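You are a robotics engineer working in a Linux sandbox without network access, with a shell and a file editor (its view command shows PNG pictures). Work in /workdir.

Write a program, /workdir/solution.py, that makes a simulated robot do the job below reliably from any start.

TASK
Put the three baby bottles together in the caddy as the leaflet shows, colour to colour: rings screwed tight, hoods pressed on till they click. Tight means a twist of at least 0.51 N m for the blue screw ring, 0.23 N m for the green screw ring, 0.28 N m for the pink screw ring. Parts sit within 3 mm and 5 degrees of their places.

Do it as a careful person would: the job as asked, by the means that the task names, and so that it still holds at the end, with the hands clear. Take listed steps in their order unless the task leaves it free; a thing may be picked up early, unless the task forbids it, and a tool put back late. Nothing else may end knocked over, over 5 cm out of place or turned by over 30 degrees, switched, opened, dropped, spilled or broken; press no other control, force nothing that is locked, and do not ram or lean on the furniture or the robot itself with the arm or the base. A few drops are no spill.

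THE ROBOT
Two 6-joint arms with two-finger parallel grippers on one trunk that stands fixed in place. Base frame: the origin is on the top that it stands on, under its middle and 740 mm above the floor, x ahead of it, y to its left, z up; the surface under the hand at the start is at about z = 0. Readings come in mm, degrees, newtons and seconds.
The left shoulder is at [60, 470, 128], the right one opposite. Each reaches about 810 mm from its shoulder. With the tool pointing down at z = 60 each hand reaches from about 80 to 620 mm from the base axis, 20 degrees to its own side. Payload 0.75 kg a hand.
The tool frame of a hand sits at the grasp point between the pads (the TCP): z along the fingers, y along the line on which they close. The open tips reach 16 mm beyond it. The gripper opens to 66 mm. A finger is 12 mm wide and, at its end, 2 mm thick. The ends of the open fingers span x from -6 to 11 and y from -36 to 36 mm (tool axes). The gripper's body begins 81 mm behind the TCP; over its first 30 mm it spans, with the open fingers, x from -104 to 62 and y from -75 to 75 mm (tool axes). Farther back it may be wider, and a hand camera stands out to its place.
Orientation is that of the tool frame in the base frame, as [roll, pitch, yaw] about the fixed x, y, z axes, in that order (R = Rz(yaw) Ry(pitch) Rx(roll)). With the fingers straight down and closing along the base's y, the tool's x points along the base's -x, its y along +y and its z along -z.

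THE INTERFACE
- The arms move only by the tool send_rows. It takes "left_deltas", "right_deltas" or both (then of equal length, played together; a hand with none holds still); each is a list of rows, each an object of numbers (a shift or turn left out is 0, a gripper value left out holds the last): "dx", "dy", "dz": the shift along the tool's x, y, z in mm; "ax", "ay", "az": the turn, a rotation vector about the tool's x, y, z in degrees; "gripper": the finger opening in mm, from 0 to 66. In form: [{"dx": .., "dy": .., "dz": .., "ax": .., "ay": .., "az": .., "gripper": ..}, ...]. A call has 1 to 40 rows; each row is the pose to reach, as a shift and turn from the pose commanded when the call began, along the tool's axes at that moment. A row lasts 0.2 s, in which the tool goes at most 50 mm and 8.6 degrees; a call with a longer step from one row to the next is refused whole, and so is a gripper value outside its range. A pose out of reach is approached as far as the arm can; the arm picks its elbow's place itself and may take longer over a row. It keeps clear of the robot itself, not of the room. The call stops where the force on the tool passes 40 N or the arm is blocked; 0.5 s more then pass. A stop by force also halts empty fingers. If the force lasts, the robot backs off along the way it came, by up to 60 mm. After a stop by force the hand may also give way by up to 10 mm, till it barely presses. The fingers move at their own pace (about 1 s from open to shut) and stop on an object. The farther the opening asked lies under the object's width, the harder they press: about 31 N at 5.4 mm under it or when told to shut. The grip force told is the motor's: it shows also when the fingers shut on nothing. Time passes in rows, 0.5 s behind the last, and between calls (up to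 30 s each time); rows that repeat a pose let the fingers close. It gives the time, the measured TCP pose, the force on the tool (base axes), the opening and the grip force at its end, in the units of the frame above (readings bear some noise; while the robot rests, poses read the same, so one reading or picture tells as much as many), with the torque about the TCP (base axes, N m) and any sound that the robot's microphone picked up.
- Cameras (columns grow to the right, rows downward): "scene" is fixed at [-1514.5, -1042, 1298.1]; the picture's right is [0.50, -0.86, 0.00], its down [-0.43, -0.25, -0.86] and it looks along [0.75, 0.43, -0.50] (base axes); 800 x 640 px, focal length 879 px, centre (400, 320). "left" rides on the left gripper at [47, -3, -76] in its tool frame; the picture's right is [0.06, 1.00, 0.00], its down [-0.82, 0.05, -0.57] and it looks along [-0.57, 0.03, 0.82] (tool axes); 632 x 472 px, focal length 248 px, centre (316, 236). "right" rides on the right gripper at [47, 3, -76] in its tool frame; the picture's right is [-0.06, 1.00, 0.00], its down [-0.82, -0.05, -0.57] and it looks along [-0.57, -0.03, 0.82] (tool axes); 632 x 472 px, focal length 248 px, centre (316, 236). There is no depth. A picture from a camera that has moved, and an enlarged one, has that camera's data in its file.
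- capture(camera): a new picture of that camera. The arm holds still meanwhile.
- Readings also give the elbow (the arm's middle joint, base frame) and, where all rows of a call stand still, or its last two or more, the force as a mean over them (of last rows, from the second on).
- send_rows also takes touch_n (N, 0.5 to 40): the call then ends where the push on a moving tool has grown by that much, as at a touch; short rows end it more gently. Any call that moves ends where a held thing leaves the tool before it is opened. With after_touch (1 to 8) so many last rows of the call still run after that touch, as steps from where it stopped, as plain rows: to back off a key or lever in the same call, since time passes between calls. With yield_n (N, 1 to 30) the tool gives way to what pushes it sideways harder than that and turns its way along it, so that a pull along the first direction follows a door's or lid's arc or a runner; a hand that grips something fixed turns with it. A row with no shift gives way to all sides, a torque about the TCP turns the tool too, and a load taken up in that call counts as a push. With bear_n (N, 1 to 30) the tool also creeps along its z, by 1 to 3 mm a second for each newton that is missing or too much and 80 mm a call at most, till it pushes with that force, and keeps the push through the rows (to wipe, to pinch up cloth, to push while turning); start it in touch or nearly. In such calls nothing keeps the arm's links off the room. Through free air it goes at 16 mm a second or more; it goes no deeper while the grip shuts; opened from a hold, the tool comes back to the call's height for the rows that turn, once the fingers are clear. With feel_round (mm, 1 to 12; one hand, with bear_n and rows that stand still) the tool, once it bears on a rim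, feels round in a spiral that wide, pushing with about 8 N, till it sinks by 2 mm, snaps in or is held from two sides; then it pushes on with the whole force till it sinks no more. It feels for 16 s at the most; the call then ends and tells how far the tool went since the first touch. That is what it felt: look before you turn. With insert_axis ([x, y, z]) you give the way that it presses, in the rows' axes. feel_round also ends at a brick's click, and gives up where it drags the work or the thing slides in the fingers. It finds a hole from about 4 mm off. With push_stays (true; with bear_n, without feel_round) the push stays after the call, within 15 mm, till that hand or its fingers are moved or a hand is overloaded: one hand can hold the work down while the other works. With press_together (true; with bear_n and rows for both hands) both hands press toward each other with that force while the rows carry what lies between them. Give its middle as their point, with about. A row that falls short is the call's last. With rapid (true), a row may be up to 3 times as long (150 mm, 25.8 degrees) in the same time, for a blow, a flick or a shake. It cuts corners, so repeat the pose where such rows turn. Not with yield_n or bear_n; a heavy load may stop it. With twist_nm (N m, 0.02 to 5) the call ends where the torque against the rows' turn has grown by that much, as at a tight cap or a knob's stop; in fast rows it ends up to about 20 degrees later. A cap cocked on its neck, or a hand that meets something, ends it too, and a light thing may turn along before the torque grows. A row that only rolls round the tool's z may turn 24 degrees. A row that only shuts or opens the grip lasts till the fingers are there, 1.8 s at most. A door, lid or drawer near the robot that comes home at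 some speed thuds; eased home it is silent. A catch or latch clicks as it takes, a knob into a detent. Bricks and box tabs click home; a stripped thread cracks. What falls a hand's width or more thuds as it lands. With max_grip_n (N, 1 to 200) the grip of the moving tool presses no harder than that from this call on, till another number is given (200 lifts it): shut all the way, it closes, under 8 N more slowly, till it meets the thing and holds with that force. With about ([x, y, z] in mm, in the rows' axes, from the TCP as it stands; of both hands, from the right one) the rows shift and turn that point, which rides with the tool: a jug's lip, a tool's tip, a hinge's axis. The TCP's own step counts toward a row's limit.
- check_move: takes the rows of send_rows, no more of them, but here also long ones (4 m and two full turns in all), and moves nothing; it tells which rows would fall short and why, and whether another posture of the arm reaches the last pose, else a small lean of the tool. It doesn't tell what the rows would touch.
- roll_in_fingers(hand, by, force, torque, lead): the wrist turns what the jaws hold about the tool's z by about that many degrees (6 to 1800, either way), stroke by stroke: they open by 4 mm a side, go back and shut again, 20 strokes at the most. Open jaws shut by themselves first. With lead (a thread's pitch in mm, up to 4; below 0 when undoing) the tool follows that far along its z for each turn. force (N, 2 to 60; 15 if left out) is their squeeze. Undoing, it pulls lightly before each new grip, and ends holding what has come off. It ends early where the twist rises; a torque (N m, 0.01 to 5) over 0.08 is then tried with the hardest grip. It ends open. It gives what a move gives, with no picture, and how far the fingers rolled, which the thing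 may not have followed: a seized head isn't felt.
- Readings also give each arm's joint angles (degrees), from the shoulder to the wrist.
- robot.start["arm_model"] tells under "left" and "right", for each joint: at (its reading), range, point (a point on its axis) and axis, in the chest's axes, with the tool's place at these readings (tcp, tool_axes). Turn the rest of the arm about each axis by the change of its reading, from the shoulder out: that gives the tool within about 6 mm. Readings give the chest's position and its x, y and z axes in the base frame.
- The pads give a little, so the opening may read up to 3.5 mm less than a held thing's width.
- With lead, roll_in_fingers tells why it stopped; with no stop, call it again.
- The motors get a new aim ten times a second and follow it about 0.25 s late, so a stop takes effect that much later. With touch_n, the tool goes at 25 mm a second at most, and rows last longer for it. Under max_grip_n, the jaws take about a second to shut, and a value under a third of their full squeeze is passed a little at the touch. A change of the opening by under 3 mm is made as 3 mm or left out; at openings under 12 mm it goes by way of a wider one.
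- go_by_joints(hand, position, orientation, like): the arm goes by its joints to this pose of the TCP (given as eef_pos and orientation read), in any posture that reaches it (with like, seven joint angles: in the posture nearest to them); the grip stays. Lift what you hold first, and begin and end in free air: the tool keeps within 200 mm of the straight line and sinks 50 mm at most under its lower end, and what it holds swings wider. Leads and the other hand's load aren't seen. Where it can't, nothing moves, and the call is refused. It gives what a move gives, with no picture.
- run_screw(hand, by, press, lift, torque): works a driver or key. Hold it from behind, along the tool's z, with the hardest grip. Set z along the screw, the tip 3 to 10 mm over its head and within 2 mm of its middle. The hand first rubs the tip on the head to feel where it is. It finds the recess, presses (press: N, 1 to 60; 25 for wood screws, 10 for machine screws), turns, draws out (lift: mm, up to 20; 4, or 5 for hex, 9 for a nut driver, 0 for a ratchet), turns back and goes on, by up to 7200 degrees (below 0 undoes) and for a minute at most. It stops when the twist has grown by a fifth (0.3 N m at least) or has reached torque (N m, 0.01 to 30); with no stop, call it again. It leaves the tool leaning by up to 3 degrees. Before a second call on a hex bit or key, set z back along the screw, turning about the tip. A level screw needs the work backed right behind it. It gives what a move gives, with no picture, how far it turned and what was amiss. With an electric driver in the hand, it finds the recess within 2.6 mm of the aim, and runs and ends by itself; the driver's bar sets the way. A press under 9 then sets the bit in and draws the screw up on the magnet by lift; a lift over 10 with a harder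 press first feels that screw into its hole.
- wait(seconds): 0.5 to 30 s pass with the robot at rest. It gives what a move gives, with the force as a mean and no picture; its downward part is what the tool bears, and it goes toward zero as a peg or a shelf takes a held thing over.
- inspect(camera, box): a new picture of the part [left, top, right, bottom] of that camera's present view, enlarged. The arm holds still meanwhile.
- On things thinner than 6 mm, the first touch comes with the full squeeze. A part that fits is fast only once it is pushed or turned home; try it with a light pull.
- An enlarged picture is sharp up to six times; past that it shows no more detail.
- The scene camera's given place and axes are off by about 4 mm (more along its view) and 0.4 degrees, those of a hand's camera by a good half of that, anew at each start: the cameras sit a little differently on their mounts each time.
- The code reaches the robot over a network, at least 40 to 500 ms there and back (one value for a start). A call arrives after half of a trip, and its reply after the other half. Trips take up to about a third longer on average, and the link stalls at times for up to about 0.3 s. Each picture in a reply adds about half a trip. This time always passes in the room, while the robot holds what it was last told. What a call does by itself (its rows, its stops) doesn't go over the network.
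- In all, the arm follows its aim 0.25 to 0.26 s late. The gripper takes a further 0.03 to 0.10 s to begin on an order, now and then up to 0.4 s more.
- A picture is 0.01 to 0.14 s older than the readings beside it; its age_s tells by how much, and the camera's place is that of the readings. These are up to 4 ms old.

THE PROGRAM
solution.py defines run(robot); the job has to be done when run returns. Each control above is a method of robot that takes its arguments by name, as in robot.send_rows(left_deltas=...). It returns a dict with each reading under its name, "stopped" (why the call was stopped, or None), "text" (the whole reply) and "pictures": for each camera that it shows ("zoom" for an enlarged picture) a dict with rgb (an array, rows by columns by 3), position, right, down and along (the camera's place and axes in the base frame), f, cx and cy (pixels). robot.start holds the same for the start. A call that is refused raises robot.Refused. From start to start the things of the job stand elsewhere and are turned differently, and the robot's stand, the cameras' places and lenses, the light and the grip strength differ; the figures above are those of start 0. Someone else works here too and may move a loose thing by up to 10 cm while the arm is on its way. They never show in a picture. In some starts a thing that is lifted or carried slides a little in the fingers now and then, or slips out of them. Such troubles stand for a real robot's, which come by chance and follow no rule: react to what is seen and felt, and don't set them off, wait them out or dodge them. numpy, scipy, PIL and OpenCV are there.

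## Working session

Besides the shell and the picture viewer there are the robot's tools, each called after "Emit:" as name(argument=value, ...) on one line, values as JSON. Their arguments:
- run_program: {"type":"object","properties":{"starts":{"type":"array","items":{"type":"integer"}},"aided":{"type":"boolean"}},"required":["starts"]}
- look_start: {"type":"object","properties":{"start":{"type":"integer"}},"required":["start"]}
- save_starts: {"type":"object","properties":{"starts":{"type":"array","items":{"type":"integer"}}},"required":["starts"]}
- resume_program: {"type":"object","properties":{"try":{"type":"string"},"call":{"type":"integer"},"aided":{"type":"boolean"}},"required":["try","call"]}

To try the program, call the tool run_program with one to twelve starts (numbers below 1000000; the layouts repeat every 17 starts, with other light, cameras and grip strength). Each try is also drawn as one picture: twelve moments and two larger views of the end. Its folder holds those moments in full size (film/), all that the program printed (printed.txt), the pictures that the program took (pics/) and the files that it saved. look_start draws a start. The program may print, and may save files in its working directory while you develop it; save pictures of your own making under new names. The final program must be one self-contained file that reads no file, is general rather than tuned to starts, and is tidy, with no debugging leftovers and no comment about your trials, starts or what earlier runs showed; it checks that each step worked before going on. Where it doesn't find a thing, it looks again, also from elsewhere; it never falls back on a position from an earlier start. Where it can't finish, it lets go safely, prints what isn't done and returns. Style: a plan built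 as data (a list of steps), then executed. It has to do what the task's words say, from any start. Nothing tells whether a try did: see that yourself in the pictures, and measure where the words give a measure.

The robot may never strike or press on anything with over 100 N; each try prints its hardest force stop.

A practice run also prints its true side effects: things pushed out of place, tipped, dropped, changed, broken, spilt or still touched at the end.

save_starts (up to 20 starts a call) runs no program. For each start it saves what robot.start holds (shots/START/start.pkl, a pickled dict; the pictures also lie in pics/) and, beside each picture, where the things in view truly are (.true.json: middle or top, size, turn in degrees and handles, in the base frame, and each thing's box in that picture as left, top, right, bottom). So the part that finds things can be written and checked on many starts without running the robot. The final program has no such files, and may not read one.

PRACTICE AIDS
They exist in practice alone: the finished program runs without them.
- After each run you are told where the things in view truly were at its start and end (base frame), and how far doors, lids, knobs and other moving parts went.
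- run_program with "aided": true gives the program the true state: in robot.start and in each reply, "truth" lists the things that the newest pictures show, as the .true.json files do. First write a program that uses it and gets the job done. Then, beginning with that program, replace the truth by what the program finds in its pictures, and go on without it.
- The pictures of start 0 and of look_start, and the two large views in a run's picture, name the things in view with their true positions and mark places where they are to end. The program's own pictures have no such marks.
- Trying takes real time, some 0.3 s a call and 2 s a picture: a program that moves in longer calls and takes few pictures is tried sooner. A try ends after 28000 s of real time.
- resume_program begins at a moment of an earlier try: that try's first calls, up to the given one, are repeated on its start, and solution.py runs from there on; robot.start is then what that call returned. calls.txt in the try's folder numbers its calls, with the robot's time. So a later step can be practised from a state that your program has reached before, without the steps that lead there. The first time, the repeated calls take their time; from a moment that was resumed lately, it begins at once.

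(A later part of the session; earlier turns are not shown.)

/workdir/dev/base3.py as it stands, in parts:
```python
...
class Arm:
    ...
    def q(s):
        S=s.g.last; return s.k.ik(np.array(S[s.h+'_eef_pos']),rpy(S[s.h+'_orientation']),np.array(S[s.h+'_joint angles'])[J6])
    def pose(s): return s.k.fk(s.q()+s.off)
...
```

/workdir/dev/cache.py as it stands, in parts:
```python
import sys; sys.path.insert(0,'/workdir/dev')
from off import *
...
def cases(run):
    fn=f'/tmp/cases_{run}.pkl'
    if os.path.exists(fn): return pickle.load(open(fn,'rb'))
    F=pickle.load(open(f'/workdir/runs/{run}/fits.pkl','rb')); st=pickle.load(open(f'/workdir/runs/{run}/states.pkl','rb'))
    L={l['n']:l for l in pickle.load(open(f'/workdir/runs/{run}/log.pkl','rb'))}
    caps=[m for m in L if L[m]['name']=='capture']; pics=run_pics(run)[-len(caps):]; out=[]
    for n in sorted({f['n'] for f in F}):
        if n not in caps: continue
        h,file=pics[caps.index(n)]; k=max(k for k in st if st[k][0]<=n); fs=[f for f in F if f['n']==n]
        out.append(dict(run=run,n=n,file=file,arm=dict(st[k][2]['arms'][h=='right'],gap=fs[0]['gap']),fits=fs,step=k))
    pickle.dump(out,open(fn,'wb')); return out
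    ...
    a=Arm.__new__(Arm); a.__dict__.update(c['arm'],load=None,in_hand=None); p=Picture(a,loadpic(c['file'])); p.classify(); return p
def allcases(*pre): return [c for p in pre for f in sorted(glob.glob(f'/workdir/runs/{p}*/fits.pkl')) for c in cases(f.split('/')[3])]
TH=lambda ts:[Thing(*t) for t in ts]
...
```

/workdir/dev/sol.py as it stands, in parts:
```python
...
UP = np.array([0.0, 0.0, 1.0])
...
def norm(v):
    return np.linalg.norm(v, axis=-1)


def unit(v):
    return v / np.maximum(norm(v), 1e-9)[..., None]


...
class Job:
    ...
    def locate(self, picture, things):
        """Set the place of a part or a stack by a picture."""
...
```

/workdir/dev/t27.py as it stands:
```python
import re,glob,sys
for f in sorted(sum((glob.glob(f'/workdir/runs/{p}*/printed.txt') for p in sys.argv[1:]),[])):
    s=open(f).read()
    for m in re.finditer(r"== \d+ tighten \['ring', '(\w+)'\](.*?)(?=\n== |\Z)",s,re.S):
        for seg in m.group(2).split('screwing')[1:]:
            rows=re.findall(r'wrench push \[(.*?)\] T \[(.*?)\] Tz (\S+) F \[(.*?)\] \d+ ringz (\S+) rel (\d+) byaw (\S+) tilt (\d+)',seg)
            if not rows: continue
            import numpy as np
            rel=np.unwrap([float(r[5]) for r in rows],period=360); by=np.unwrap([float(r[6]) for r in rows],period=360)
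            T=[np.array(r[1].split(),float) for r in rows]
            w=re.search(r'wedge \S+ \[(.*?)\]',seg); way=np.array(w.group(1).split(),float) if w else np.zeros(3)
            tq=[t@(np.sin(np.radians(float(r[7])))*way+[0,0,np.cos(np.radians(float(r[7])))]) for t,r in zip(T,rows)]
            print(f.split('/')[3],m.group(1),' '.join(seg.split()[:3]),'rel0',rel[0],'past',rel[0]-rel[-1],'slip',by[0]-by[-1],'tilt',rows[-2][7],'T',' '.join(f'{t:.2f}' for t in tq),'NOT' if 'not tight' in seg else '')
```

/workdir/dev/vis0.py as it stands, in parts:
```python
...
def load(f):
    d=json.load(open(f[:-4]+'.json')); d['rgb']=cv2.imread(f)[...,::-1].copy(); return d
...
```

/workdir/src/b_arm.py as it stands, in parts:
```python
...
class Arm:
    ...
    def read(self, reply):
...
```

Emit:
run_program(starts=[141,143,145,146,147,159], aided=true)

```text
start 141: the program ran to its end; ended at 1077 s after 589 calls; force stops 0; side effects: none; picture: runs/051_start141/film.png
truly, at the start (base frame, mm): bottle caddy middle [326.0, 41.0, 17.0], turned -92.0 degrees; blue baby bottle middle [443.0, -196.0, 53.0], turned 68.0 degrees; bottle teat middle [213.0, 8.0, 20.0], turned 43.0 degrees; green baby bottle middle [381.0, -305.0, 53.0], turned -104.0 degrees; bottle teat middle [279.0, 407.0, 20.0], turned 153.0 degrees; pink baby bottle middle [383.0, -416.0, 53.0], turned -57.0 degrees; bottle teat middle [358.0, 469.0, 20.0], turned 51.0 degrees; blue bottle hood middle [229.0, -108.0, 26.0], turned -173.0 degrees; green screw ring middle [442.0, 78.0, 8.0], turned -13.0 degrees; green bottle hood middle [180.0, -191.0, 26.0], turned 43.0 degrees; pink screw ring middle [425.0, 314.0, 8.0], turned -177.0 degrees; pink bottle hood middle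 [293.0, -210.0, 26.0], turned 145.0 degrees; baby bottle leaflet middle [621.0, 123.0, 133.0], turned -100.0 degrees
truly, at the end (base frame, mm): bottle caddy middle [324.0, 43.0, 17.0], turned -92.0 degrees; blue baby bottle middle [327.0, 127.0, 63.0], turned -40.0 degrees; green baby bottle middle [324.0, 44.0, 63.0], turned 170.0 degrees; pink baby bottle middle [320.0, -41.0, 63.0], turned -137.0 degrees; bottle teat middle [319.0, -42.0, 132.0], turned -46.0 degrees; blue screw ring middle [327.0, 127.0, 113.0], turned -95.0 degrees; blue bottle hood middle [327.0, 127.0, 135.0], turned -176.0 degrees; green screw ring middle [324.0, 44.0, 113.0], turned 22.0 degrees; green bottle hood middle [324.0, 44.0, 135.0], turned 34.0 degrees; pink screw ring middle [320.0, -41.0, 113.0], turned 125.0 degrees; pink bottle hood middle [320.0, -41.0, 135.0], turned 157.0 degrees
.................................................................................................................................................................................................................................................................................................................................................................................................................................................................................................................................................................................................................................................................................................................................................................................................................................................................................................................................................................................................................................................................................................................................................................................................................................................................................................................................................................................................................................................................................................................................................................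...............................................................................................................................................................................................................................................................................................................................................................................................................................................................................................................................................................................................................................................................................................................................................................................................................................................................................................................................................................................................
RESULT DONE calls 589 real 1996 []

start 143: the program ran to its end; ended at 1093 s after 625 calls; force stops 0; side effects: none; picture: runs/051_start143/film.png
truly, at the start (base frame, mm): bottle caddy middle [318.0, -127.0, 17.0], turned -98.0 degrees; blue baby bottle middle [273.0, -349.0, 53.0], turned -130.0 degrees; bottle teat middle [202.0, -137.0, 20.0], turned -96.0 degrees; green baby bottle middle [382.0, -330.0, 53.0], turned -47.0 degrees; bottle teat middle [436.0, -170.0, 20.0], turned 169.0 degrees; pink baby bottle middle [309.0, -522.0, 53.0], turned -141.0 degrees; bottle teat middle [217.0, 272.0, 20.0], turned 105.0 degrees; blue screw ring middle [252.0, 187.0, 8.0], turned 19.0 degrees; blue bottle hood middle [434.0, -480.0, 26.0], turned -73.0 degrees; green screw ring middle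 [159.0, -11.0, 8.0], turned -118.0 degrees; green bottle hood middle [224.0, -466.0, 26.0], turned 111.0 degrees; pink screw ring middle [449.0, 172.0, 8.0], turned -169.0 degrees; pink bottle hood middle [69.0, -232.0, 26.0], turned 123.0 degrees; baby bottle leaflet middle [622.0, -141.0, 133.0], turned -85.0 degrees
truly, at the end (base frame, mm): bottle caddy middle [315.0, -133.0, 17.0], turned -98.0 degrees; blue baby bottle middle [326.0, -50.0, 63.0], turned 112.0 degrees; green baby bottle middle [314.0, -133.0, 63.0], turned -144.0 degrees; bottle teat middle [314.0, -133.0, 132.0], turned 46.0 degrees; pink baby bottle middle [304.0, -216.0, 63.0], turned 146.0 degrees; bottle teat middle [305.0, -217.0, 132.0], turned 41.0 degrees; blue screw ring middle [326.0, -50.0, 113.0], turned -74.0 degrees; blue bottle hood middle [326.0, -50.0, 135.0], turned -24.0 degrees; green screw ring middle [314.0, -133.0, 113.0], turned -148.0 degrees; green bottle hood middle [314.0, -133.0, 135.0], turned 162.0 degrees; pink screw ring middle [304.0, -216.0, 113.0], turned -89.0 degrees; pink bottle hood middle [304.0, -216.0, 135.0], turned 6.0 degrees
..........................................................................................................................................................................................................................................................................................................................................................................................................................................................................................................................................................................................................................................................................................................................................................................................................................................................................................................................................................................................................................................................................................................................................................................................................................................................................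..........................................................................................................................................................................................................................................................................................................................................................................................................................................................................................................................................................................................................................................................................................................................................................................................................................................................................................................................................................................................................................................................................................................................................................................................................................................................
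RESULT DONE calls 625 real 2103 ['17@585 pink hood has moved']

start 145: the program ran to its end; ended at 397 s after 287 calls; force stops 0; side effects: bb teat3 is still touched; picture: runs/051_start145/film.png
truly, at the start (base frame, mm): bottle caddy middle [327.0, -43.0, 17.0], turned -93.0 degrees; blue baby bottle middle [427.0, -244.0, 53.0], turned 98.0 degrees; bottle teat middle [340.0, 215.0, 20.0], turned -154.0 degrees; green baby bottle middle [130.0, -202.0, 53.0], turned -36.0 degrees; bottle teat middle [216.0, 15.0, 20.0], turned 57.0 degrees; pink baby bottle middle [245.0, -244.0, 53.0], turned 32.0 degrees; bottle teat middle [407.0, 417.0, 20.0], turned -174.0 degrees; blue screw ring middle [361.0, 301.0, 8.0], turned 77.0 degrees; blue bottle hood middle [175.0, -81.0, 26.0], turned -27.0 degrees; green screw ring middle [104.0, 271.0, 8.0], turned 130.0 degrees; pink screw ring middle [295.0, 142.0, 8.0], turned 19.0 degrees; pink bottle hood middle [515.0, -369.0, 26.0], turned -154.0 degrees; baby bottle leaflet middle [580.0, -39.0, 133.0], turned -89.0 degrees
truly, at the end (base frame, mm): bottle caddy middle [330.0, -42.0, 17.0], turned -92.0 degrees; blue baby bottle middle [333.0, 42.0, 63.0], turned 128.0 degrees; bottle teat middle [330.0, -42.0, 133.0], turned -164.0 degrees; green baby bottle middle [330.0, -42.0, 63.0], turned -56.0 degrees; bottle teat middle [333.0, 43.0, 133.0], turned 76.0 degrees; pink baby bottle middle [326.0, -126.0, 63.0], turned 17.0 degrees; bottle teat middle [320.0, -136.0, 130.0], turned 164.0 degrees; blue screw ring middle [361.0, 301.0, 8.0], turned 77.0 degrees; blue bottle hood middle [175.0, -81.0, 26.0], turned -27.0 degrees; green screw ring middle [104.0, 271.0, 8.0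], turned 130.0 degrees; green bottle hood middle [213.0, -458.0, 26.0], turned -8.0 degrees; pink screw ring middle [295.0, 142.0, 8.0], turned 19.0 degrees; pink bottle hood middle [515.0, -369.0, 26.0], turned -154.0 degrees; baby bottle leaflet middle [580.0, -39.0, 133.0], turned -89.0 degrees
....................................................................................................................................................................................................................................................................................................................................................................................................................................................................................................................................................................................................................................................................................................................................................................................................................................................................................................................................................................................................................................................................................................................................................................................................................................................................................................................................................................................................................................................................................................................................................................................................................................................................................................................................................................................................................................................................................................................................................................................................................................................................................................................................................................................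..........................................................................................................................................................................................................................
RESULT 6 calls 287 real 536 ['6@217 teat does not sit in its place', '6@256 teat does not sit in its place', '6@273 teat is not in the fingers', '6@287 teat is not in the fingers']

start 146: the program ran to its end; ended at 1154 s after 776 calls; force stops 0; side effects: none; picture: runs/051_start146/film.png
truly, at the start (base frame, mm): bottle caddy middle [272.0, -91.0, 17.0], turned -176.0 degrees; blue baby bottle middle [280.0, -212.0, 53.0], turned 121.0 degrees; bottle teat middle [304.0, 37.0, 20.0], turned 132.0 degrees; green baby bottle middle [271.0, -361.0, 53.0], turned -163.0 degrees; bottle teat middle [217.0, 257.0, 20.0], turned 27.0 degrees; pink baby bottle middle [352.0, -364.0, 53.0], turned -140.0 degrees; bottle teat middle [345.0, 280.0, 20.0], turned -157.0 degrees; blue screw ring middle [318.0, 353.0, 8.0], turned 119.0 degrees; blue bottle hood middle [377.0, 39.0, 26.0], turned 84.0 degrees; green screw ring middle [114.0, 234.0, 8.0], turned 27.0 degrees; green bottle hood middle [499.0, -263.0, 26.0], turned -145.0 degrees; pink screw ring middle [141.0, 348.0, 8.0], turned 174.0 degrees; pink bottle hood middle [59.0, -131.0, 26.0], turned -107.0 degrees; baby bottle leaflet middle [577.0, 89.0, 133.0], turned -99.0 degrees
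truly, at the end (base frame, mm): bottle caddy middle [270.0, -94.0, 17.0], turned -177.0 degrees; pink baby bottle middle [186.0, -99.0, 63.0], turned -87.0 degrees; blue bottle hood middle [354.0, -90.0, 135.0], turned 64.0 degrees; green bottle hood middle [271.0, -93.0, 135.0], turned -146.0 degrees; pink bottle hood middle [-26.0, -179.0, 26.0], turned -111.0 degrees
.......................................................................................................................................................................................................................................................................................................................................................................................................................................................................................................................................................................................................................................................................................................................................................................................................................................................................................................................................................................................................................................................................................................................................................................................................................................................................................................................................................................................................................................................................................................................................................................................................................................................................................................................................................................................................................................................................................................................................................................................................................................................................................................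.............................................................................................................................................................................................................................................................................................
RESULT 17 calls 776 real 2201 ['17@547 pink hood is not where it was', '17@624 pink hood is not where it was', '17@701 pink hood is not where it was', '17@776 pink hood is not where it was']

start 147: the program ran to its end; ended at 336 s after 225 calls; force stops 0; side effects: bb teat3 is still touched; picture: runs/051_start147/film.png
truly, at the start (base frame, mm): bottle caddy middle [323.0, -52.0, 17.0], turned 95.0 degrees; blue baby bottle middle [97.0, -64.0, 53.0], turned -156.0 degrees; bottle teat middle [291.0, 297.0, 20.0], turned -58.0 degrees; green baby bottle middle [332.0, 183.0, 53.0], turned -47.0 degrees; bottle teat middle [137.0, 20.0, 20.0], turned 129.0 degrees; pink baby bottle middle [450.0, -261.0, 53.0], turned 13.0 degrees; bottle teat middle [411.0, 36.0, 20.0], turned -97.0 degrees; blue screw ring middle [101.0, 300.0, 8.0], turned 88.0 degrees; blue bottle hood middle [50.0, -269.0, 26.0], turned 56.0 degrees; green screw ring middle [419.0, 419.0, 8.0], turned -77.0 degrees; green bottle hood middle [453.0, -367.0, 26.0], turned -118.0 degrees; pink screw ring middle [409.0, 320.0, 8.0], turned 18.0 degrees; pink bottle hood middle [235.0, -338.0, 26.0], turned 145.0 degrees; baby bottle leaflet middle [614.0, 137.0, 133.0], turned -91.0 degrees
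truly, at the end (base frame, mm): bottle caddy middle [324.0, -52.0, 17.0], turned 96.0 degrees; blue baby bottle middle [333.0, -136.0, 63.0], turned 155.0 degrees; bottle teat middle [291.0, 297.0, 20.0], turned -58.0 degrees; green baby bottle middle [323.0, -52.0, 63.0], turned -66.0 degrees; bottle teat middle [137.0, 20.0, 20.0], turned 129.0 degrees; pink baby bottle middle [316.0, 32.0, 63.0], turned 73.0 degrees; bottle teat middle [333.0, -150.0, 130.0], turned -14.0 degrees; blue screw ring middle [101.0, 300.0, 8.0], turned 88.0 degrees; blue bottle hood middle [50.0, -269.0, 26.0], turned 56.0 degrees; green screw ring middle [419.0, 419.0, 8.0], turned -77.0 degrees; green bottle hood middle [453.0, -367.0, 26.0], turned -118.0 degrees; pink screw ring middle [409.0, 320.0, 8.0], turned 18.0 degrees; pink bottle hood middle [235.0, -338.0, 26.0], turned 145.0 degrees; baby bottle leaflet middle [614.0, 137.0, 133.0], turned -91.0 degrees
........................................................................................................................................................................................................................................................................................................................................................................................................................................................................................................................................................................................................................................................................................................................................................................................................................................................................................................................................................................................................................................................................................................................................................................................................................................................................................................................................................................................................................................................................................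..........................................................................................................................................................................................................................................................................................................................................................................................................................................................................................................................................................................................................................................................................................................................................................................................................................................................................................................................
RESULT 4 calls 225 real 441 ['4@181 teat does not sit in its place', '4@199 teat is not in the fingers', '4@212 teat is not in the fingers', '4@225 teat is not in the fingers']

start 159: the program ran to its end; ended at 1489 s after 898 calls; force stops 0; side effects: none; picture: runs/051_start159/film.png
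truly, at the start (base frame, mm): bottle caddy middle [195.0, 26.0, 17.0], turned -13.0 degrees; blue baby bottle middle [288.0, -187.0, 53.0], turned 160.0 degrees; bottle teat middle [97.0, 305.0, 20.0], turned -95.0 degrees; green baby bottle middle [322.0, -86.0, 53.0], turned -101.0 degrees; bottle teat middle [432.0, 434.0, 20.0], turned -22.0 degrees; pink baby bottle middle [230.0, -85.0, 53.0], turned 168.0 degrees; bottle teat middle [115.0, 141.0, 20.0], turned -78.0 degrees; blue screw ring middle [344.0, 363.0, 8.0], turned -40.0 degrees; blue bottle hood middle [197.0, 143.0, 26.0], turned 103.0 degrees; green screw ring middle [369.0, 124.0, 8.0], turned -7.0 degrees; green bottle hood middle [152.0, -266.0, 26.0], turned 47.0 degrees; pink screw ring middle [287.0, 169.0, 8.0], turned 9.0 degrees; pink bottle hood middle [108.0, -149.0, 26.0], turned 94.0 degrees; baby bottle leaflet middle [575.0, 49.0, 133.0], turned -101.0 degrees
truly, at the end (base frame, mm): bottle caddy middle [197.0, 27.0, 17.0], turned -13.0 degrees; blue baby bottle middle [115.0, 46.0, 63.0], turned 46.0 degrees; green baby bottle middle [196.0, 27.0, 63.0], turned 133.0 degrees; pink baby bottle middle [278.0, 9.0, 63.0], turned 13.0 degrees; blue screw ring middle [115.0, 46.0, 113.0], turned -148.0 degrees; blue bottle hood middle [115.0, 46.0, 135.0], turned 73.0 degrees; green screw ring middle [196.0, 27.0, 113.0], turned 121.0 degrees; green bottle hood middle [196.0, 27.0, 135.0], turned 33.0 degrees; pink screw ring middle [278.0, 9.0, 113.0], turned 38.0 degrees; pink bottle hood middle [278.0, 9.0, 135.0], turned 110.0 degrees
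....................................................................................................................................................................................................................................................................................................................................................................................................................................................................................................................................................................................................................................................................................................................................................................................................................................................................................................................................................................................................................................................................................................................................................................................................................................................................................................................................................................................................................................................................................................................................................................................................................................................................................................................................................................................................................................................................................................................................................................................................................................................................................................................................................................................................................................................................................................................................................................................................................................
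RESULT DONE calls 898 real 2915 ['8@347 blue ring is not tight', '8@422 blue ring is not tight', '8@519 blue ring is not tight', '17@845 pink hood has moved']
```

```bash
cd /workdir; awk '/^== 6/,0' runs/051_start145/printed.txt | grep -v "see_load\|^\.\.\.\|^  File\|^    " | cut -c1-190 | head -90
```

```text
== 6 put ['teat', 'pink'] n=185 real 370
  [188] fit teat locate sup 0.89 seen 1.00 d [ 0.5 -1.8 -0. ] -> [401.7 415.4  19.5] tilt 0.0 | [407.0, 417.0, 20.0] yaw -174.0 tilt 0
  [191] fit teat locate sup 0.83 seen 1.00 d [0.1 0.5 0.1] -> [401.9 415.8  19.6] tilt 0.1 | [407.0, 417.0, 20.0] yaw -174.0 tilt 0
  [196] picked teat left lean 30 gap 18.6 | [407.0, 418.0, 56.0] yaw -175.0 tilt 0
  [200] load [ 338.3 -100.9  184.8] tilt 0.5 gap 18.6
  [200] fit bottle locate sup 0.82 seen 0.74 d [-0.3  0.7  0.2] -> [ 316.6 -126.1   63. ] tilt 0.1 | [323.0, -126.0, 63.0] yaw 32.0 tilt 0
  [204] down 3 at [ 316.4 -126.2  115.7] F [ 1.9 -5.2  7.1] | [321.0, -123.0, 135.0] yaw -155.0 tilt 1
  [205] down 2 at [ 317.5 -126.   111.8] F [ 11.8 -24.5   6. ] | [323.0, -125.0, 132.0] yaw -151.0 tilt 15
  [208] placed teat at [ 316.6 -126.1  132.5] | [329.0, -134.0, 127.0] yaw -150.0 tilt 42
  [211] fit teat locate sup 0.63 seen 1.00 d [ 3.9 -0.6  0.2] -> [ 320.6 -126.7  132.7] tilt 0.1 | [329.0, -134.0, 127.0] yaw -150.0 tilt 45
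  [211] fit teat check_top sup 0.44 seen 1.00 d [1.5 0.8 9.9] -> [ 321.9 -126.   142.4] tilt 2.1 | [329.0, -134.0, 127.0] yaw -150.0 tilt 45
  [214] fit teat locate sup 0.57 seen 0.73 d [-0.6 -0.2 -0. ] -> [ 319.9 -126.9  132.5] tilt 0.0 | [329.0, -134.0, 127.0] yaw -150.0 tilt 45
  [214] fit teat check_top sup 0.48 seen 1.00 d [-2.2 -0.5  9.6] -> [ 317.6 -127.4  142.1] tilt 2.3 | [329.0, -134.0, 127.0] yaw -150.0 tilt 45
  [217] fit teat locate sup 0.61 seen 0.72 d [ 0.1 -0.1  0. ] -> [ 320.  -127.1  132.5] tilt 0.0 | [329.0, -134.0, 127.0] yaw -150.0 tilt 45
  [217] fit teat check_top sup 0.57 seen 1.00 d [-0.8 -0.3  9.7] -> [ 319.1 -127.3  142.2] tilt 7.1 | [329.0, -134.0, 127.0] yaw -150.0 tilt 45
TROUBLE 217 the teat does not sit in its place
  [223] notice teat True [ 318.  -128.5  138.6] axis [0.04 0.14 0.99] | [329.0, -134.0, 127.0] yaw -150.0 tilt 45
  [229] fit teat locate sup 0.62 seen 1.00 d [7.1 3.7 0.1] -> [ 325.  -124.8  138.7] tilt 8.2 | [329.0, -134.0, 127.0] yaw -150.0 tilt 45
  [232] fit teat locate sup 0.58 seen 1.00 d [ 1.1 -1.6 -0.1] -> [ 326.  -126.3  138.5] tilt 8.2 | [329.0, -134.0, 127.0] yaw -150.0 tilt 45
  [237] picked teat right lean 10 gap 16.2 | [330.0, -137.0, 164.0] yaw -166.0 tilt 42
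  [240] load [ 331.4 -111.9  182.2] tilt 0.1 gap 16.2
  [240] fit bottle locate sup 0.88 seen 1.00 d [1.4 0.7 0.1] -> [ 321.4 -126.5   63. ] tilt 0.2 | [327.0, -126.0, 63.0] yaw 21.0 tilt 0
  [243] down 3 at [ 322.  -125.2  117.9] F [-1.1 -1.3  7. ] | [324.0, -131.0, 127.0] yaw 171.0 tilt 56
  [244] down 2 at [ 324.  -123.9  114.5] F [ 4.7  5.5 15. ] | [325.0, -131.0, 126.0] yaw 171.0 tilt 55
  [247] placed teat at [ 321.3 -126.4  132.5] | [324.0, -139.0, 129.0] yaw 170.0 tilt 76
  [250] fit teat locate sup 0.60 seen 1.00 d [-1.  -0.8  0.1] -> [ 320.3 -127.2  132.6] tilt 0.0 | [324.0, -139.0, 129.0] yaw 170.0 tilt 76
  [250] fit teat check_top sup 0.56 seen 1.00 d [-0.1 -0.2  2.9] -> [ 320.2 -127.4  135.4] tilt 3.0 | [324.0, -139.0, 129.0] yaw 170.0 tilt 76
  [253] fit teat locate sup 0.63 seen 1.00 d [0.3 1.  0.1] -> [ 320.8 -126.   132.6] tilt 0.1 | [324.0, -139.0, 129.0] yaw 170.0 tilt 76
  [253] fit teat check_top sup 0.60 seen 1.00 d [0.9 1.  2.3] -> [ 321.5 -125.2  134.8] tilt 1.4 | [324.0, -139.0, 129.0] yaw 170.0 tilt 76
  [256] fit teat locate sup 0.62 seen 1.00 d [-0.5  0.9 -0. ] -> [ 320.1 -125.   132.5] tilt 0.1 | [324.0, -139.0, 129.0] yaw 170.0 tilt 76
  [256] fit teat check_top sup 0.40 seen 1.00 d [-0.7 -0.5  6.2] -> [ 319.3 -125.7  138.7] tilt 2.1 | [324.0, -139.0, 129.0] yaw 170.0 tilt 76
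TROUBLE 256 the teat does not sit in its place
  [262] notice teat True [ 316.6 -138.5  127.5] axis [ 0.01 -0.87  0.5 ] | [324.0, -139.0, 129.0] yaw 170.0 tilt 76
  [262] relay teat tilt 60 to [ 240. -240.   20.] tilt 0 by right 10
  [266] fit teat locate sup 0.59 seen 0.61 d [ 4.6  7.4 -0.1] -> [ 321.3 -131.1  127.4] tilt 60.0 | [324.0, -139.0, 129.0] yaw 170.0 tilt 76
  [269] fit teat locate sup 0.56 seen 0.63 d [0.3 1.9 0. ] -> [ 321.5 -129.2  127.5] tilt 60.0 | [324.0, -139.0, 129.0] yaw 170.0 tilt 76
TROUBLE 273 the teat is not in the fingers
  [276] relay teat tilt 60 to [ 240. -240.   20.] tilt 0 by right -20
  [280] fit teat locate sup 0.66 seen 0.62 d [-1.3 -0.   0.2] -> [ 320.2 -129.3  127.7] tilt 60.0 | [322.0, -137.0, 131.0] yaw 168.0 tilt 66
  [283] fit teat locate sup 0.71 seen 0.63 d [ 0.5  0.7 -0. ] -> [ 320.7 -128.6  127.5] tilt 60.0 | [322.0, -137.0, 131.0] yaw 168.0 tilt 66
TROUBLE 287 the teat is not in the fingers
TROUBLE the teat is not in the fingers
Traceback (most recent call last):
<run_path>.Trouble: the teat is not in the fingers
RESULT 6 calls 287 real 536 ['6@217 teat does not sit in its place', '6@256 teat does not sit in its place', '6@273 teat is not in the fingers', '6@287 teat is not in the fingers']
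```

```bash
cd /workdir && awk '/^== 4/,0' runs/051_start147/printed.txt | grep -v "^\.\.\.\|^  File\|^    " | cut -c1-190 | head -70; python3 dev/t27.py 051
```

```text
== 4 put ['teat', 'blue'] n=140 real 280
  [147] fit teat locate sup 0.75 seen 1.00 d [-3.4 -2.6  0.1] -> [408.2  34.4  19.6] tilt 0.1 | [411.0, 36.0, 20.0] yaw -97.0 tilt 0
  [150] fit teat locate sup 0.79 seen 1.00 d [-0.3 -0.3  0.3] -> [408.   34.1  19.8] tilt 0.1 | [411.0, 36.0, 20.0] yaw -97.0 tilt 0
  [157] picked teat left lean 40 gap 18.4 | [412.0, 40.0, 58.0] yaw -99.0 tilt 0
  [160] fit teat see_load sup 0.73 seen 0.78 d [ 0.1  0.7 -0.3] -> [ 263.9 -106.7  156.5] tilt 1.2 | [263.0, -103.0, 156.0] yaw -48.0 tilt 1
  [160] fit teat see_load sup 0.64 seen 0.78 d [-0.4 -0.7  0.9] -> [ 263.4 -108.1  155.3] tilt 1.4 | [263.0, -103.0, 156.0] yaw -48.0 tilt 1
  [160] fit teat see_load sup 0.73 seen 0.79 d [-0.7 -0.8  2. ] -> [ 263.2 -108.2  153.9] tilt 1.1 | [263.0, -103.0, 156.0] yaw -48.0 tilt 1
  [160] fit teat see_load sup 0.37 seen 0.84 d [-0.1 -0.8  1.4] -> [ 263.8 -108.2  150.7] tilt 0.7 | [263.0, -103.0, 156.0] yaw -48.0 tilt 1
  [160] fit teat see_load sup 0.30 seen 0.89 d [ 0.1  0.6 -0.1] -> [ 264.  -106.8  146.8] tilt 0.8 | [263.0, -103.0, 156.0] yaw -48.0 tilt 1
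  [160] load [ 263.9 -106.7  156.5] tilt 1.2 gap 18.2
  [160] fit bottle locate sup 0.86 seen 0.88 d [-1.3  1.2  0.6] -> [ 332.1 -134.5   63.5] tilt 0.1 | [332.0, -136.0, 63.0] yaw 164.0 tilt 0
  [169] down 3 at [ 331.9 -134.4  111.5] F [  6.4 -11.4   7.6] | [330.0, -133.0, 131.0] yaw -44.0 tilt 26
  [172] placed teat at [ 332.1 -134.5  132.5] | [334.0, -149.0, 129.0] yaw -10.0 tilt 73
  [175] fit teat locate sup 0.68 seen 0.82 d [ 0.6 -2.1  0.1] -> [ 332.5 -136.6  132.6] tilt 0.1 | [334.0, -149.0, 129.0] yaw -9.0 tilt 73
  [175] fit teat check_top sup 0.62 seen 1.00 d [-0.9 -0.8  5.5] -> [ 331.8 -137.4  138. ] tilt 2.3 | [334.0, -149.0, 129.0] yaw -9.0 tilt 73
  [178] fit teat locate sup 0.69 seen 1.00 d [0.5 1.3 0.1] -> [ 333.  -135.5  132.6] tilt 0.1 | [334.0, -149.0, 129.0] yaw -9.0 tilt 73
  [178] fit teat check_top sup 0.46 seen 0.93 d [1.3 0.9 1. ] -> [ 334.4 -134.4  133.5] tilt 3.6 | [334.0, -149.0, 129.0] yaw -9.0 tilt 73
  [181] fit teat locate sup 0.67 seen 0.88 d [-1.1 -0.1  0.2] -> [ 331.8 -135.4  132.7] tilt 0.2 | [334.0, -149.0, 129.0] yaw -9.0 tilt 73
  [181] fit teat check_top sup 0.50 seen 1.00 d [-1.2  0.2  4.8] -> [ 331.  -135.2  137.3] tilt 3.6 | [334.0, -149.0, 129.0] yaw -9.0 tilt 73
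TROUBLE 181 the teat does not sit in its place
  [187] notice teat True [ 336.7 -133.2  139.3] axis [0.3  0.17 0.94] | [334.0, -149.0, 129.0] yaw -9.0 tilt 73
  [192] fit teat locate sup 0.45 seen 1.00 d [ 4.2 -4.8  0. ] -> [ 340.8 -137.9  139.4] tilt 20.0 | [334.0, -149.0, 129.0] yaw -9.0 tilt 73
  [195] fit teat locate sup 0.50 seen 1.00 d [-0.3  0.6 -0.1] -> [ 340.6 -137.4  139.3] tilt 20.0 | [334.0, -149.0, 129.0] yaw -9.0 tilt 73
TROUBLE 199 the teat is not in the fingers
  [205] fit teat locate sup 0.53 seen 1.00 d [-5.7 -1.7  0. ] -> [ 334.8 -139.   139.4] tilt 20.0 | [333.0, -149.0, 129.0] yaw -10.0 tilt 73
  [208] fit teat locate sup 0.55 seen 1.00 d [-0.1 -0.8  0.2] -> [ 334.7 -139.8  139.6] tilt 20.0 | [333.0, -149.0, 129.0] yaw -10.0 tilt 73
TROUBLE 212 the teat is not in the fingers
  [218] fit teat locate sup 0.54 seen 1.00 d [-1.8 -0.3  0.1] -> [ 332.9 -140.2  139.5] tilt 20.1 | [334.0, -149.0, 129.0] yaw -11.0 tilt 71
  [221] fit teat locate sup 0.46 seen 1.00 d [-0.  -1.2  0.2] -> [ 332.9 -141.3  139.5] tilt 20.1 | [334.0, -149.0, 129.0] yaw -11.0 tilt 71
TROUBLE 225 the teat is not in the fingers
TROUBLE the teat is not in the fingers
Traceback (most recent call last):
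<run_path>.Trouble: the teat is not in the fingers
RESULT 4 calls 225 real 441 ['4@181 teat does not sit in its place', '4@199 teat is not in the fingers', '4@212 teat is not in the fingers', '4@225 teat is not in the fingers']
051_start141 blue left lean 0 rel0 315.0 past 11.0 slip 13.0 tilt 12 T -0.01 -0.04 0.25 0.37 0.54 0.44 0.67 0.02 -0.02 -0.06 0.70 0.72 0.66 0.69 0.69 0.75 0.86 0.03 
051_start141 green left lean 0 rel0 217.0 past 5.0 slip 1.0 tilt 12 T 0.01 0.03 0.17 0.44 0.02 
051_start141 pink right lean 10 rel0 267.0 past 5.0 slip 3.0 tilt 12 T -0.02 0.03 0.28 0.44 0.47 0.56 -0.06 
051_start143 blue right lean 0 rel0 185.0 past 10.0 slip 11.0 tilt 12 T 0.02 0.15 0.31 0.45 0.59 0.52 0.44 0.44 -0.04 0.00 0.20 0.56 0.50 0.59 0.56 0.68 0.69 0.63 0.04 0.02 0.22 0.64 0.86 0.03 
051_start143 green right lean 0 rel0 4.0 past 8.0 slip 6.0 tilt 11 T 0.08 -0.10 0.12 0.32 0.34 0.37 0.36 0.41 0.02 
051_start143 pink right lean 0 rel0 131.0 past 6.0 slip 8.0 tilt 11 T 0.02 -0.02 0.19 0.33 0.30 0.35 0.35 0.48 0.00 
051_start146 blue right lean 0 rel0 342.0 past 6.0 slip 3.0 tilt 13 T 0.04 0.01 0.41 0.60 0.67 0.77 0.10 
051_start146 green right lean 0 rel0 38.0 past 5.0 slip 3.0 tilt 12 T 0.01 -0.08 0.26 0.36 0.44 -0.00 
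051_start146 pink right lean 0 rel0 53.0 past 7.0 slip 10.0 tilt 12 T 0.02 -0.08 0.22 0.31 0.35 0.39 0.41 0.46 0.44 0.02 -0.02 -0.15 0.47 0.69 -0.02 
051_start159 blue left lean -30 rel0 176.0 past 8.0 slip 16.0 tilt 10 T 0.05 0.25 0.28 0.46 0.58 0.44 -0.16 -0.15 0.07 0.31 0.34 0.38 0.42 -0.16 0.21 0.05 0.37 0.46 0.42 0.44 -0.16 -0.10 0.13 0.50 0.53 0.65 0.53 0.43 0.06 NOT
051_start159 blue left lean -30 rel0 168.0 past 1.0 slip 20.0 tilt 10 T -0.08 0.13 0.46 0.48 0.43 0.37 -0.19 0.06 0.05 0.25 0.39 0.48 0.40 -0.17 0.12 0.05 0.37 0.38 0.42 0.37 -0.13 0.16 0.26 0.42 0.39 0.56 0.30 0.44 -0.17 NOT
051_start159 blue left lean -40 rel0 167.0 past 1.0 slip -1.0 tilt 11 T -0.09 0.01 0.36 0.48 0.58 0.72 0.61 0.56 -0.22 0.19 0.07 0.38 0.45 0.53 0.57 0.61 -0.18 -0.15 0.10 0.36 0.48 0.44 0.57 0.59 -0.18 0.27 -0.27 0.30 0.56 0.56 0.74 0.78 -0.13 NOT
051_start159 blue left lean -40 rel0 167.0 past 1.0 slip 13.0 tilt 11 T -0.23 0.19 0.37 0.36 0.41 0.44 -0.25 0.13 0.11 0.47 0.76 -0.19 0.05 0.11 0.40 0.79 -0.22 
051_start159 green left lean 0 rel0 353.0 past 5.0 slip 1.0 tilt 11 T 0.08 0.08 0.32 0.32 0.47 0.03 
051_start159 pink left lean 0 rel0 31.0 past 6.0 slip 2.0 tilt 13 T -0.00 -0.03 0.34 0.37 0.42 0.52 0.02 
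```

```bash
cd /workdir && cat dev/t24.py; python3 dev/t24.py 046 050 051 | grep teat
```

```text
from cache import *
out=[];kinds=[]
for c in allcases('043','044','045','046'):
    sl=[f for f in c['fits'] if f['who']=='see_load']; lo=[f for f in c['fits'] if f['who']=='locate']
    if not sl or not lo or len(lo[0]['things'])<2 or (c['run'],c['n']) in (('043_start103',156),('043_start103',153)): continue
    f=lo[0]; p=picture(c); T=TH(f['things']); O=TH(f['others']); held=O[-1]
    th,tb=true_of(f,held),true_of(f,T[1])
    if not th or not tb: continue
    eh=(held.middle-th['centre']); row=[]; fw=unit(np.cross(p.tool[1][:,1],UP)); fw*=np.sign(fw@p.axes[:,2]); M=np.array([fw,np.cross(UP,fw),UP])
    for give,sway in(((6,6,.5),(.2,.2,5)),((6,6,3),(.2,.2,5)),((6,6,3),(.6,.6,5))):
        r=p.fit(T,O,give,sway); row.append((r.support,*M@(r.things[1].at(105.7)-52.85*UP-tb['centre']-eh)))
    out.append(row); kinds.append(held.kind)
    if held.kind=='teat': print(c['run'],c['n'],held.kind,*[f'| {s:.2f} {x:5.1f} {y:5.1f} {z:5.1f}' for s,x,y,z in row])
out=np.array(out); kinds=np.array(kinds); np.set_printoptions(precision=2)
for k in ('teat','ring','hood'): o=out[kinds==k]; print(k,len(o),'\nmean',o.mean(0).ravel(),'\nstd ',o.std(0).ravel(),'max',norm(o[...,1:3]).max(0))
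043_start102 156 teat | 0.93  -0.9  -0.5   0.7 | 0.92  -1.2  -0.5   1.7 | 0.91  -1.6  -0.3   2.4
043_start102 180 teat | 0.90   1.8   0.3  -1.0 | 0.92   1.2   0.2   1.2 | 0.88   1.4   0.4   0.7
043_start102 206 teat | 0.79   1.7  -0.4  -3.6 | 0.81   2.0  -0.2  -4.2 | 0.81   1.4  -0.6  -3.7
043_start103 191 teat | 0.96  -0.1   0.2   1.7 | 0.93   0.2  -0.1   3.1 | 0.92   0.2  -0.0   3.0
043_start103 219 teat | 0.86  -0.4  -0.4   1.1 | 0.86   0.8   0.2   0.2 | 0.87   0.0  -0.2   0.6
043_start103 243 teat | 0.88  -1.0   0.8   1.9 | 0.90  -1.0   0.8   1.9 | 0.93  -1.4   0.4   2.5
043_start108 159 teat | 0.92  -0.9  -0.3   1.6 | 0.94  -1.0  -0.4   1.9 | 0.98  -0.9  -0.7   2.0
043_start108 182 teat | 0.92  -0.6   0.0   0.8 | 0.92  -0.8   0.0   1.6 | 0.90  -0.3   0.1   0.9
043_start113 164 teat | 0.85  -2.7   0.3   0.4 | 0.85  -2.5   0.3   0.3 | 0.85  -2.6   0.4   0.3
043_start113 186 teat | 0.80  -2.6   0.2   1.0 | 0.78  -3.0  -0.0   1.9 | 0.79  -2.6   0.2   1.5
043_start113 224 teat | 0.92   0.5   0.3   0.9 | 0.94   0.4   0.3   1.3 | 0.92  -0.2   0.2   2.4
043_start113 249 teat | 0.83  -0.4   1.2   1.6 | 0.84  -0.4   1.2   1.8 | 0.83  -0.8   1.4   2.1
046_start119 154 teat | 0.82  -0.9  -0.0   0.4 | 0.85   0.1  -0.1   2.2 | 0.88  -0.2   0.1   1.7
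046_start119 178 teat | 0.84  -0.1  -0.4  -0.3 | 0.87  -0.4  -0.3   0.6 | 0.85  -0.5  -0.2   0.7
046_start119 205 teat | 0.73  -3.3  -1.5   1.7 | 0.73  -2.8  -1.2   0.5 | 0.83  -3.2  -1.4   0.9
046_start119 278 teat | 0.88   2.0   0.1   2.6 | 0.90   1.4   0.1   3.0 | 0.89   1.4   0.1   3.0
046_start122 159 teat | 0.94  -1.6   0.3   2.2 | 0.95  -1.6   0.3   2.1 | 0.95  -1.1  -0.1   1.3
046_start122 185 teat | 0.95  -1.4   0.5   2.3 | 0.94  -1.6   0.5   3.2 | 0.95  -1.2   0.2   2.5
046_start122 211 teat | 0.88  -0.1  -0.2   0.8 | 0.91   0.1  -0.2   1.8 | 0.92   0.5  -0.2   2.0
046_start125 160 teat | 0.95  -1.3  -0.5   1.2 | 0.97  -2.3  -0.9   3.3 | 0.96  -1.8  -0.8   2.7
046_start125 184 teat | 0.88  -0.7   0.1   0.6 | 0.85  -0.4  -0.2   1.5 | 0.88  -0.5  -0.3   1.5
046_start125 209 teat | 0.88  -0.0   0.3   1.3 | 0.86  -0.5   0.2   3.2 | 0.86  -0.2   0.2   2.7
046_start127 153 teat | 0.67  -0.2   0.3   0.6 | 0.68  -0.5   0.2   0.9 | 0.73  -0.7  -0.1   1.2
046_start127 184 teat | 0.82  -2.9  -0.1   1.6 | 0.82  -2.9  -0.1   1.5 | 0.83  -3.0   0.0   1.7
046_start127 209 teat | 0.84  -2.7   0.5   2.9 | 0.88  -3.0   0.5   3.8 | 0.86  -3.0   0.6   3.7
046_start131 153 teat | 0.87  -1.0  -0.4   0.8 | 0.90  -1.3  -0.5   1.5 | 0.85  -1.7  -0.5   1.9
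046_start131 177 teat | 0.94  -0.7  -0.2   0.5 | 0.94  -0.6  -0.0   1.1 | 0.93  -0.5  -0.0   1.2
046_start131 202 teat | 0.97  -0.7   0.5   1.6 | 0.98  -0.8   0.6   1.9 | 0.98  -0.9   0.4   2.0
046_start132 151 teat | 0.97  -2.6  -0.5   1.1 | 0.96  -3.1  -0.3   2.2 | 0.96  -3.1  -0.5   2.1
046_start132 176 teat | 0.85  -1.2   0.0   0.5 | 0.86  -1.3   0.0   0.7 | 0.86  -1.4   0.0   1.0
046_start132 202 teat | 0.88  -0.3  -0.2   0.3 | 0.88  -0.5  -0.3   1.4 | 0.87  -0.5  -0.2   1.4
teat 31 
```

```bash
cd /workdir && cat dev/cache.py; cat > dev/t31.py <<'EOF'
import pickle,sys,glob,re,numpy as np
sys.path.insert(0,'/workdir/dev'); from sol import *
np.set_printoptions(precision=1,suppress=True,floatmode='fixed',sign=' ')
arr=lambda s:np.array(s.replace(',',' ').split(),float)
rows=[]
for d in sorted(sum((glob.glob(f'/workdir/runs/{p}*') for p in sys.argv[1:]),[])):
    L={e['n']:e for e in pickle.load(open(d+'/log.pkl','rb'))}; s=open(d+'/printed.txt').read()
    for m in re.finditer(r"\[(\d+)\] fit teat locate[^\n]*-> \[(.*?)\] tilt \S+ \| \[(.*?)\][^\n]*\n  \[(\d+)\] picked teat (\w+) lean (\S+) gap (\S+) \| \[(.*?)\] yaw \S+ tilt (\d+)(.*?)placed teat at [^\n]*tilt (\d+)",s,re.S):
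        if '\n' in m.group(2) or int(m.group(9))>10: continue
        seg=m.group(10); h=m.group(5)
        ld=re.findall(r"\] load \[(.*?)\]",seg); tl=re.findall(r"see_load.*\| \[(.*?)\]",seg); b=re.findall(r"\[(\d+)\] fit bottle locate sup (\S+) seen (\S+).*-> \[(.*?)\] tilt \S+ \| \[(.*?)\]",seg); dn=re.findall(r"\[(\d+)\] down",seg)
        if not b or not dn: continue
        fr=lambda n:(lambda R:(lambda f:np.array([f,np.cross(UP,f),UP]))(unit(np.cross(UP,R[:,1]))*np.sign(np.cross(UP,R[:,1])@-R[:,0])))(Rotation.from_euler('xyz',L[n]['reply'][h+'_orientation'],degrees=True).as_matrix())
        n=int(dn[0])-1; M=fr(n); T=L[n]['reply']['truth']; bt=arr(b[-1][4])
        te=min((np.array(t['centre']) for t in T if 'teat' in t['name']),key=lambda c:norm(c-bt-80*UP))
        err=M@(te-bt); el=M@(arr(ld[-1])-arr(tl[-1])); eb=M@(arr(b[-1][3])-bt); ep=fr(int(m.group(4)))@(arr(m.group(2))-arr(m.group(3)))
        rows.append((int(m.group(6)),f"{d[-12:]} {n} {h[0]} lean {m.group(6):>3} err {err[:2]} rel {eb-el} load {el} bottle {eb} sup {b[-1][1]} {b[-1][2]} pick {ep[:2]} tilt {m.group(11)}"))
for r in sorted(rows): print(r[1])
EOF
python3 dev/t31.py 046 050 051
```

```text
import sys; sys.path.insert(0,'/workdir/dev')
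from off import *
import os
def cases(run):
    fn=f'/tmp/cases_{run}.pkl'
    if os.path.exists(fn): return pickle.load(open(fn,'rb'))
    F=pickle.load(open(f'/workdir/runs/{run}/fits.pkl','rb')); st=pickle.load(open(f'/workdir/runs/{run}/states.pkl','rb'))
    L={l['n']:l for l in pickle.load(open(f'/workdir/runs/{run}/log.pkl','rb'))}
    caps=[m for m in L if L[m]['name']=='capture']; pics=run_pics(run)[-len(caps):]; out=[]
    for n in sorted({f['n'] for f in F}):
        if n not in caps: continue
        h,file=pics[caps.index(n)]; k=max(k for k in st if st[k][0]<=n); fs=[f for f in F if f['n']==n]
        out.append(dict(run=run,n=n,file=file,arm=dict(st[k][2]['arms'][h=='right'],gap=fs[0]['gap']),fits=fs,step=k))
    pickle.dump(out,open(fn,'wb')); return out
def picture(c):
    a=Arm.__new__(Arm); a.__dict__.update(c['arm'],load=None,in_hand=None); p=Picture(a,loadpic(c['file'])); p.classify(); return p
def allcases(*pre): return [c for p in pre for f in sorted(glob.glob(f'/workdir/runs/{p}*/fits.pkl')) for c in cases(f.split('/')[3])]
TH=lambda ts:[Thing(*t) for t in ts]
def true_of(f,t):
    nm={'bottle':f'{t.colour} baby bottle','teat':'teat','ring':f'{t.colour} screw ring','hood':f'{t.colour} bottle hood'}[t.kind]
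    c=[x for x in f['truth'] if all(w in x['name'] for w in nm.split())]
    return min(c,key=lambda x:norm(np.array(x['centre'])-t.middle)) if c else NoneTraceback (most recent call last):
  File "/workdir/dev/t31.py", line 16, in <module>
    err=M@(te-bt); el=M@(arr(ld[-1])-arr(tl[-1])); eb=M@(arr(b[-1][3])-bt); ep=fr(int(m.group(4)))@(arr(m.group(2))-arr(m.group(3)))
                                                                                                                    ~~~^^^^^^^^^^^^
  File "/workdir/dev/t31.py", line 4, in <lambda>
    arr=lambda s:np.array(s.replace(',',' ').split(),float)
                 ~~~~~~~~^^^^^^^^^^^^^^^^^^^^^^^^^^^^^^^^^^
ValueError: could not convert string to float: '20.0]'
```

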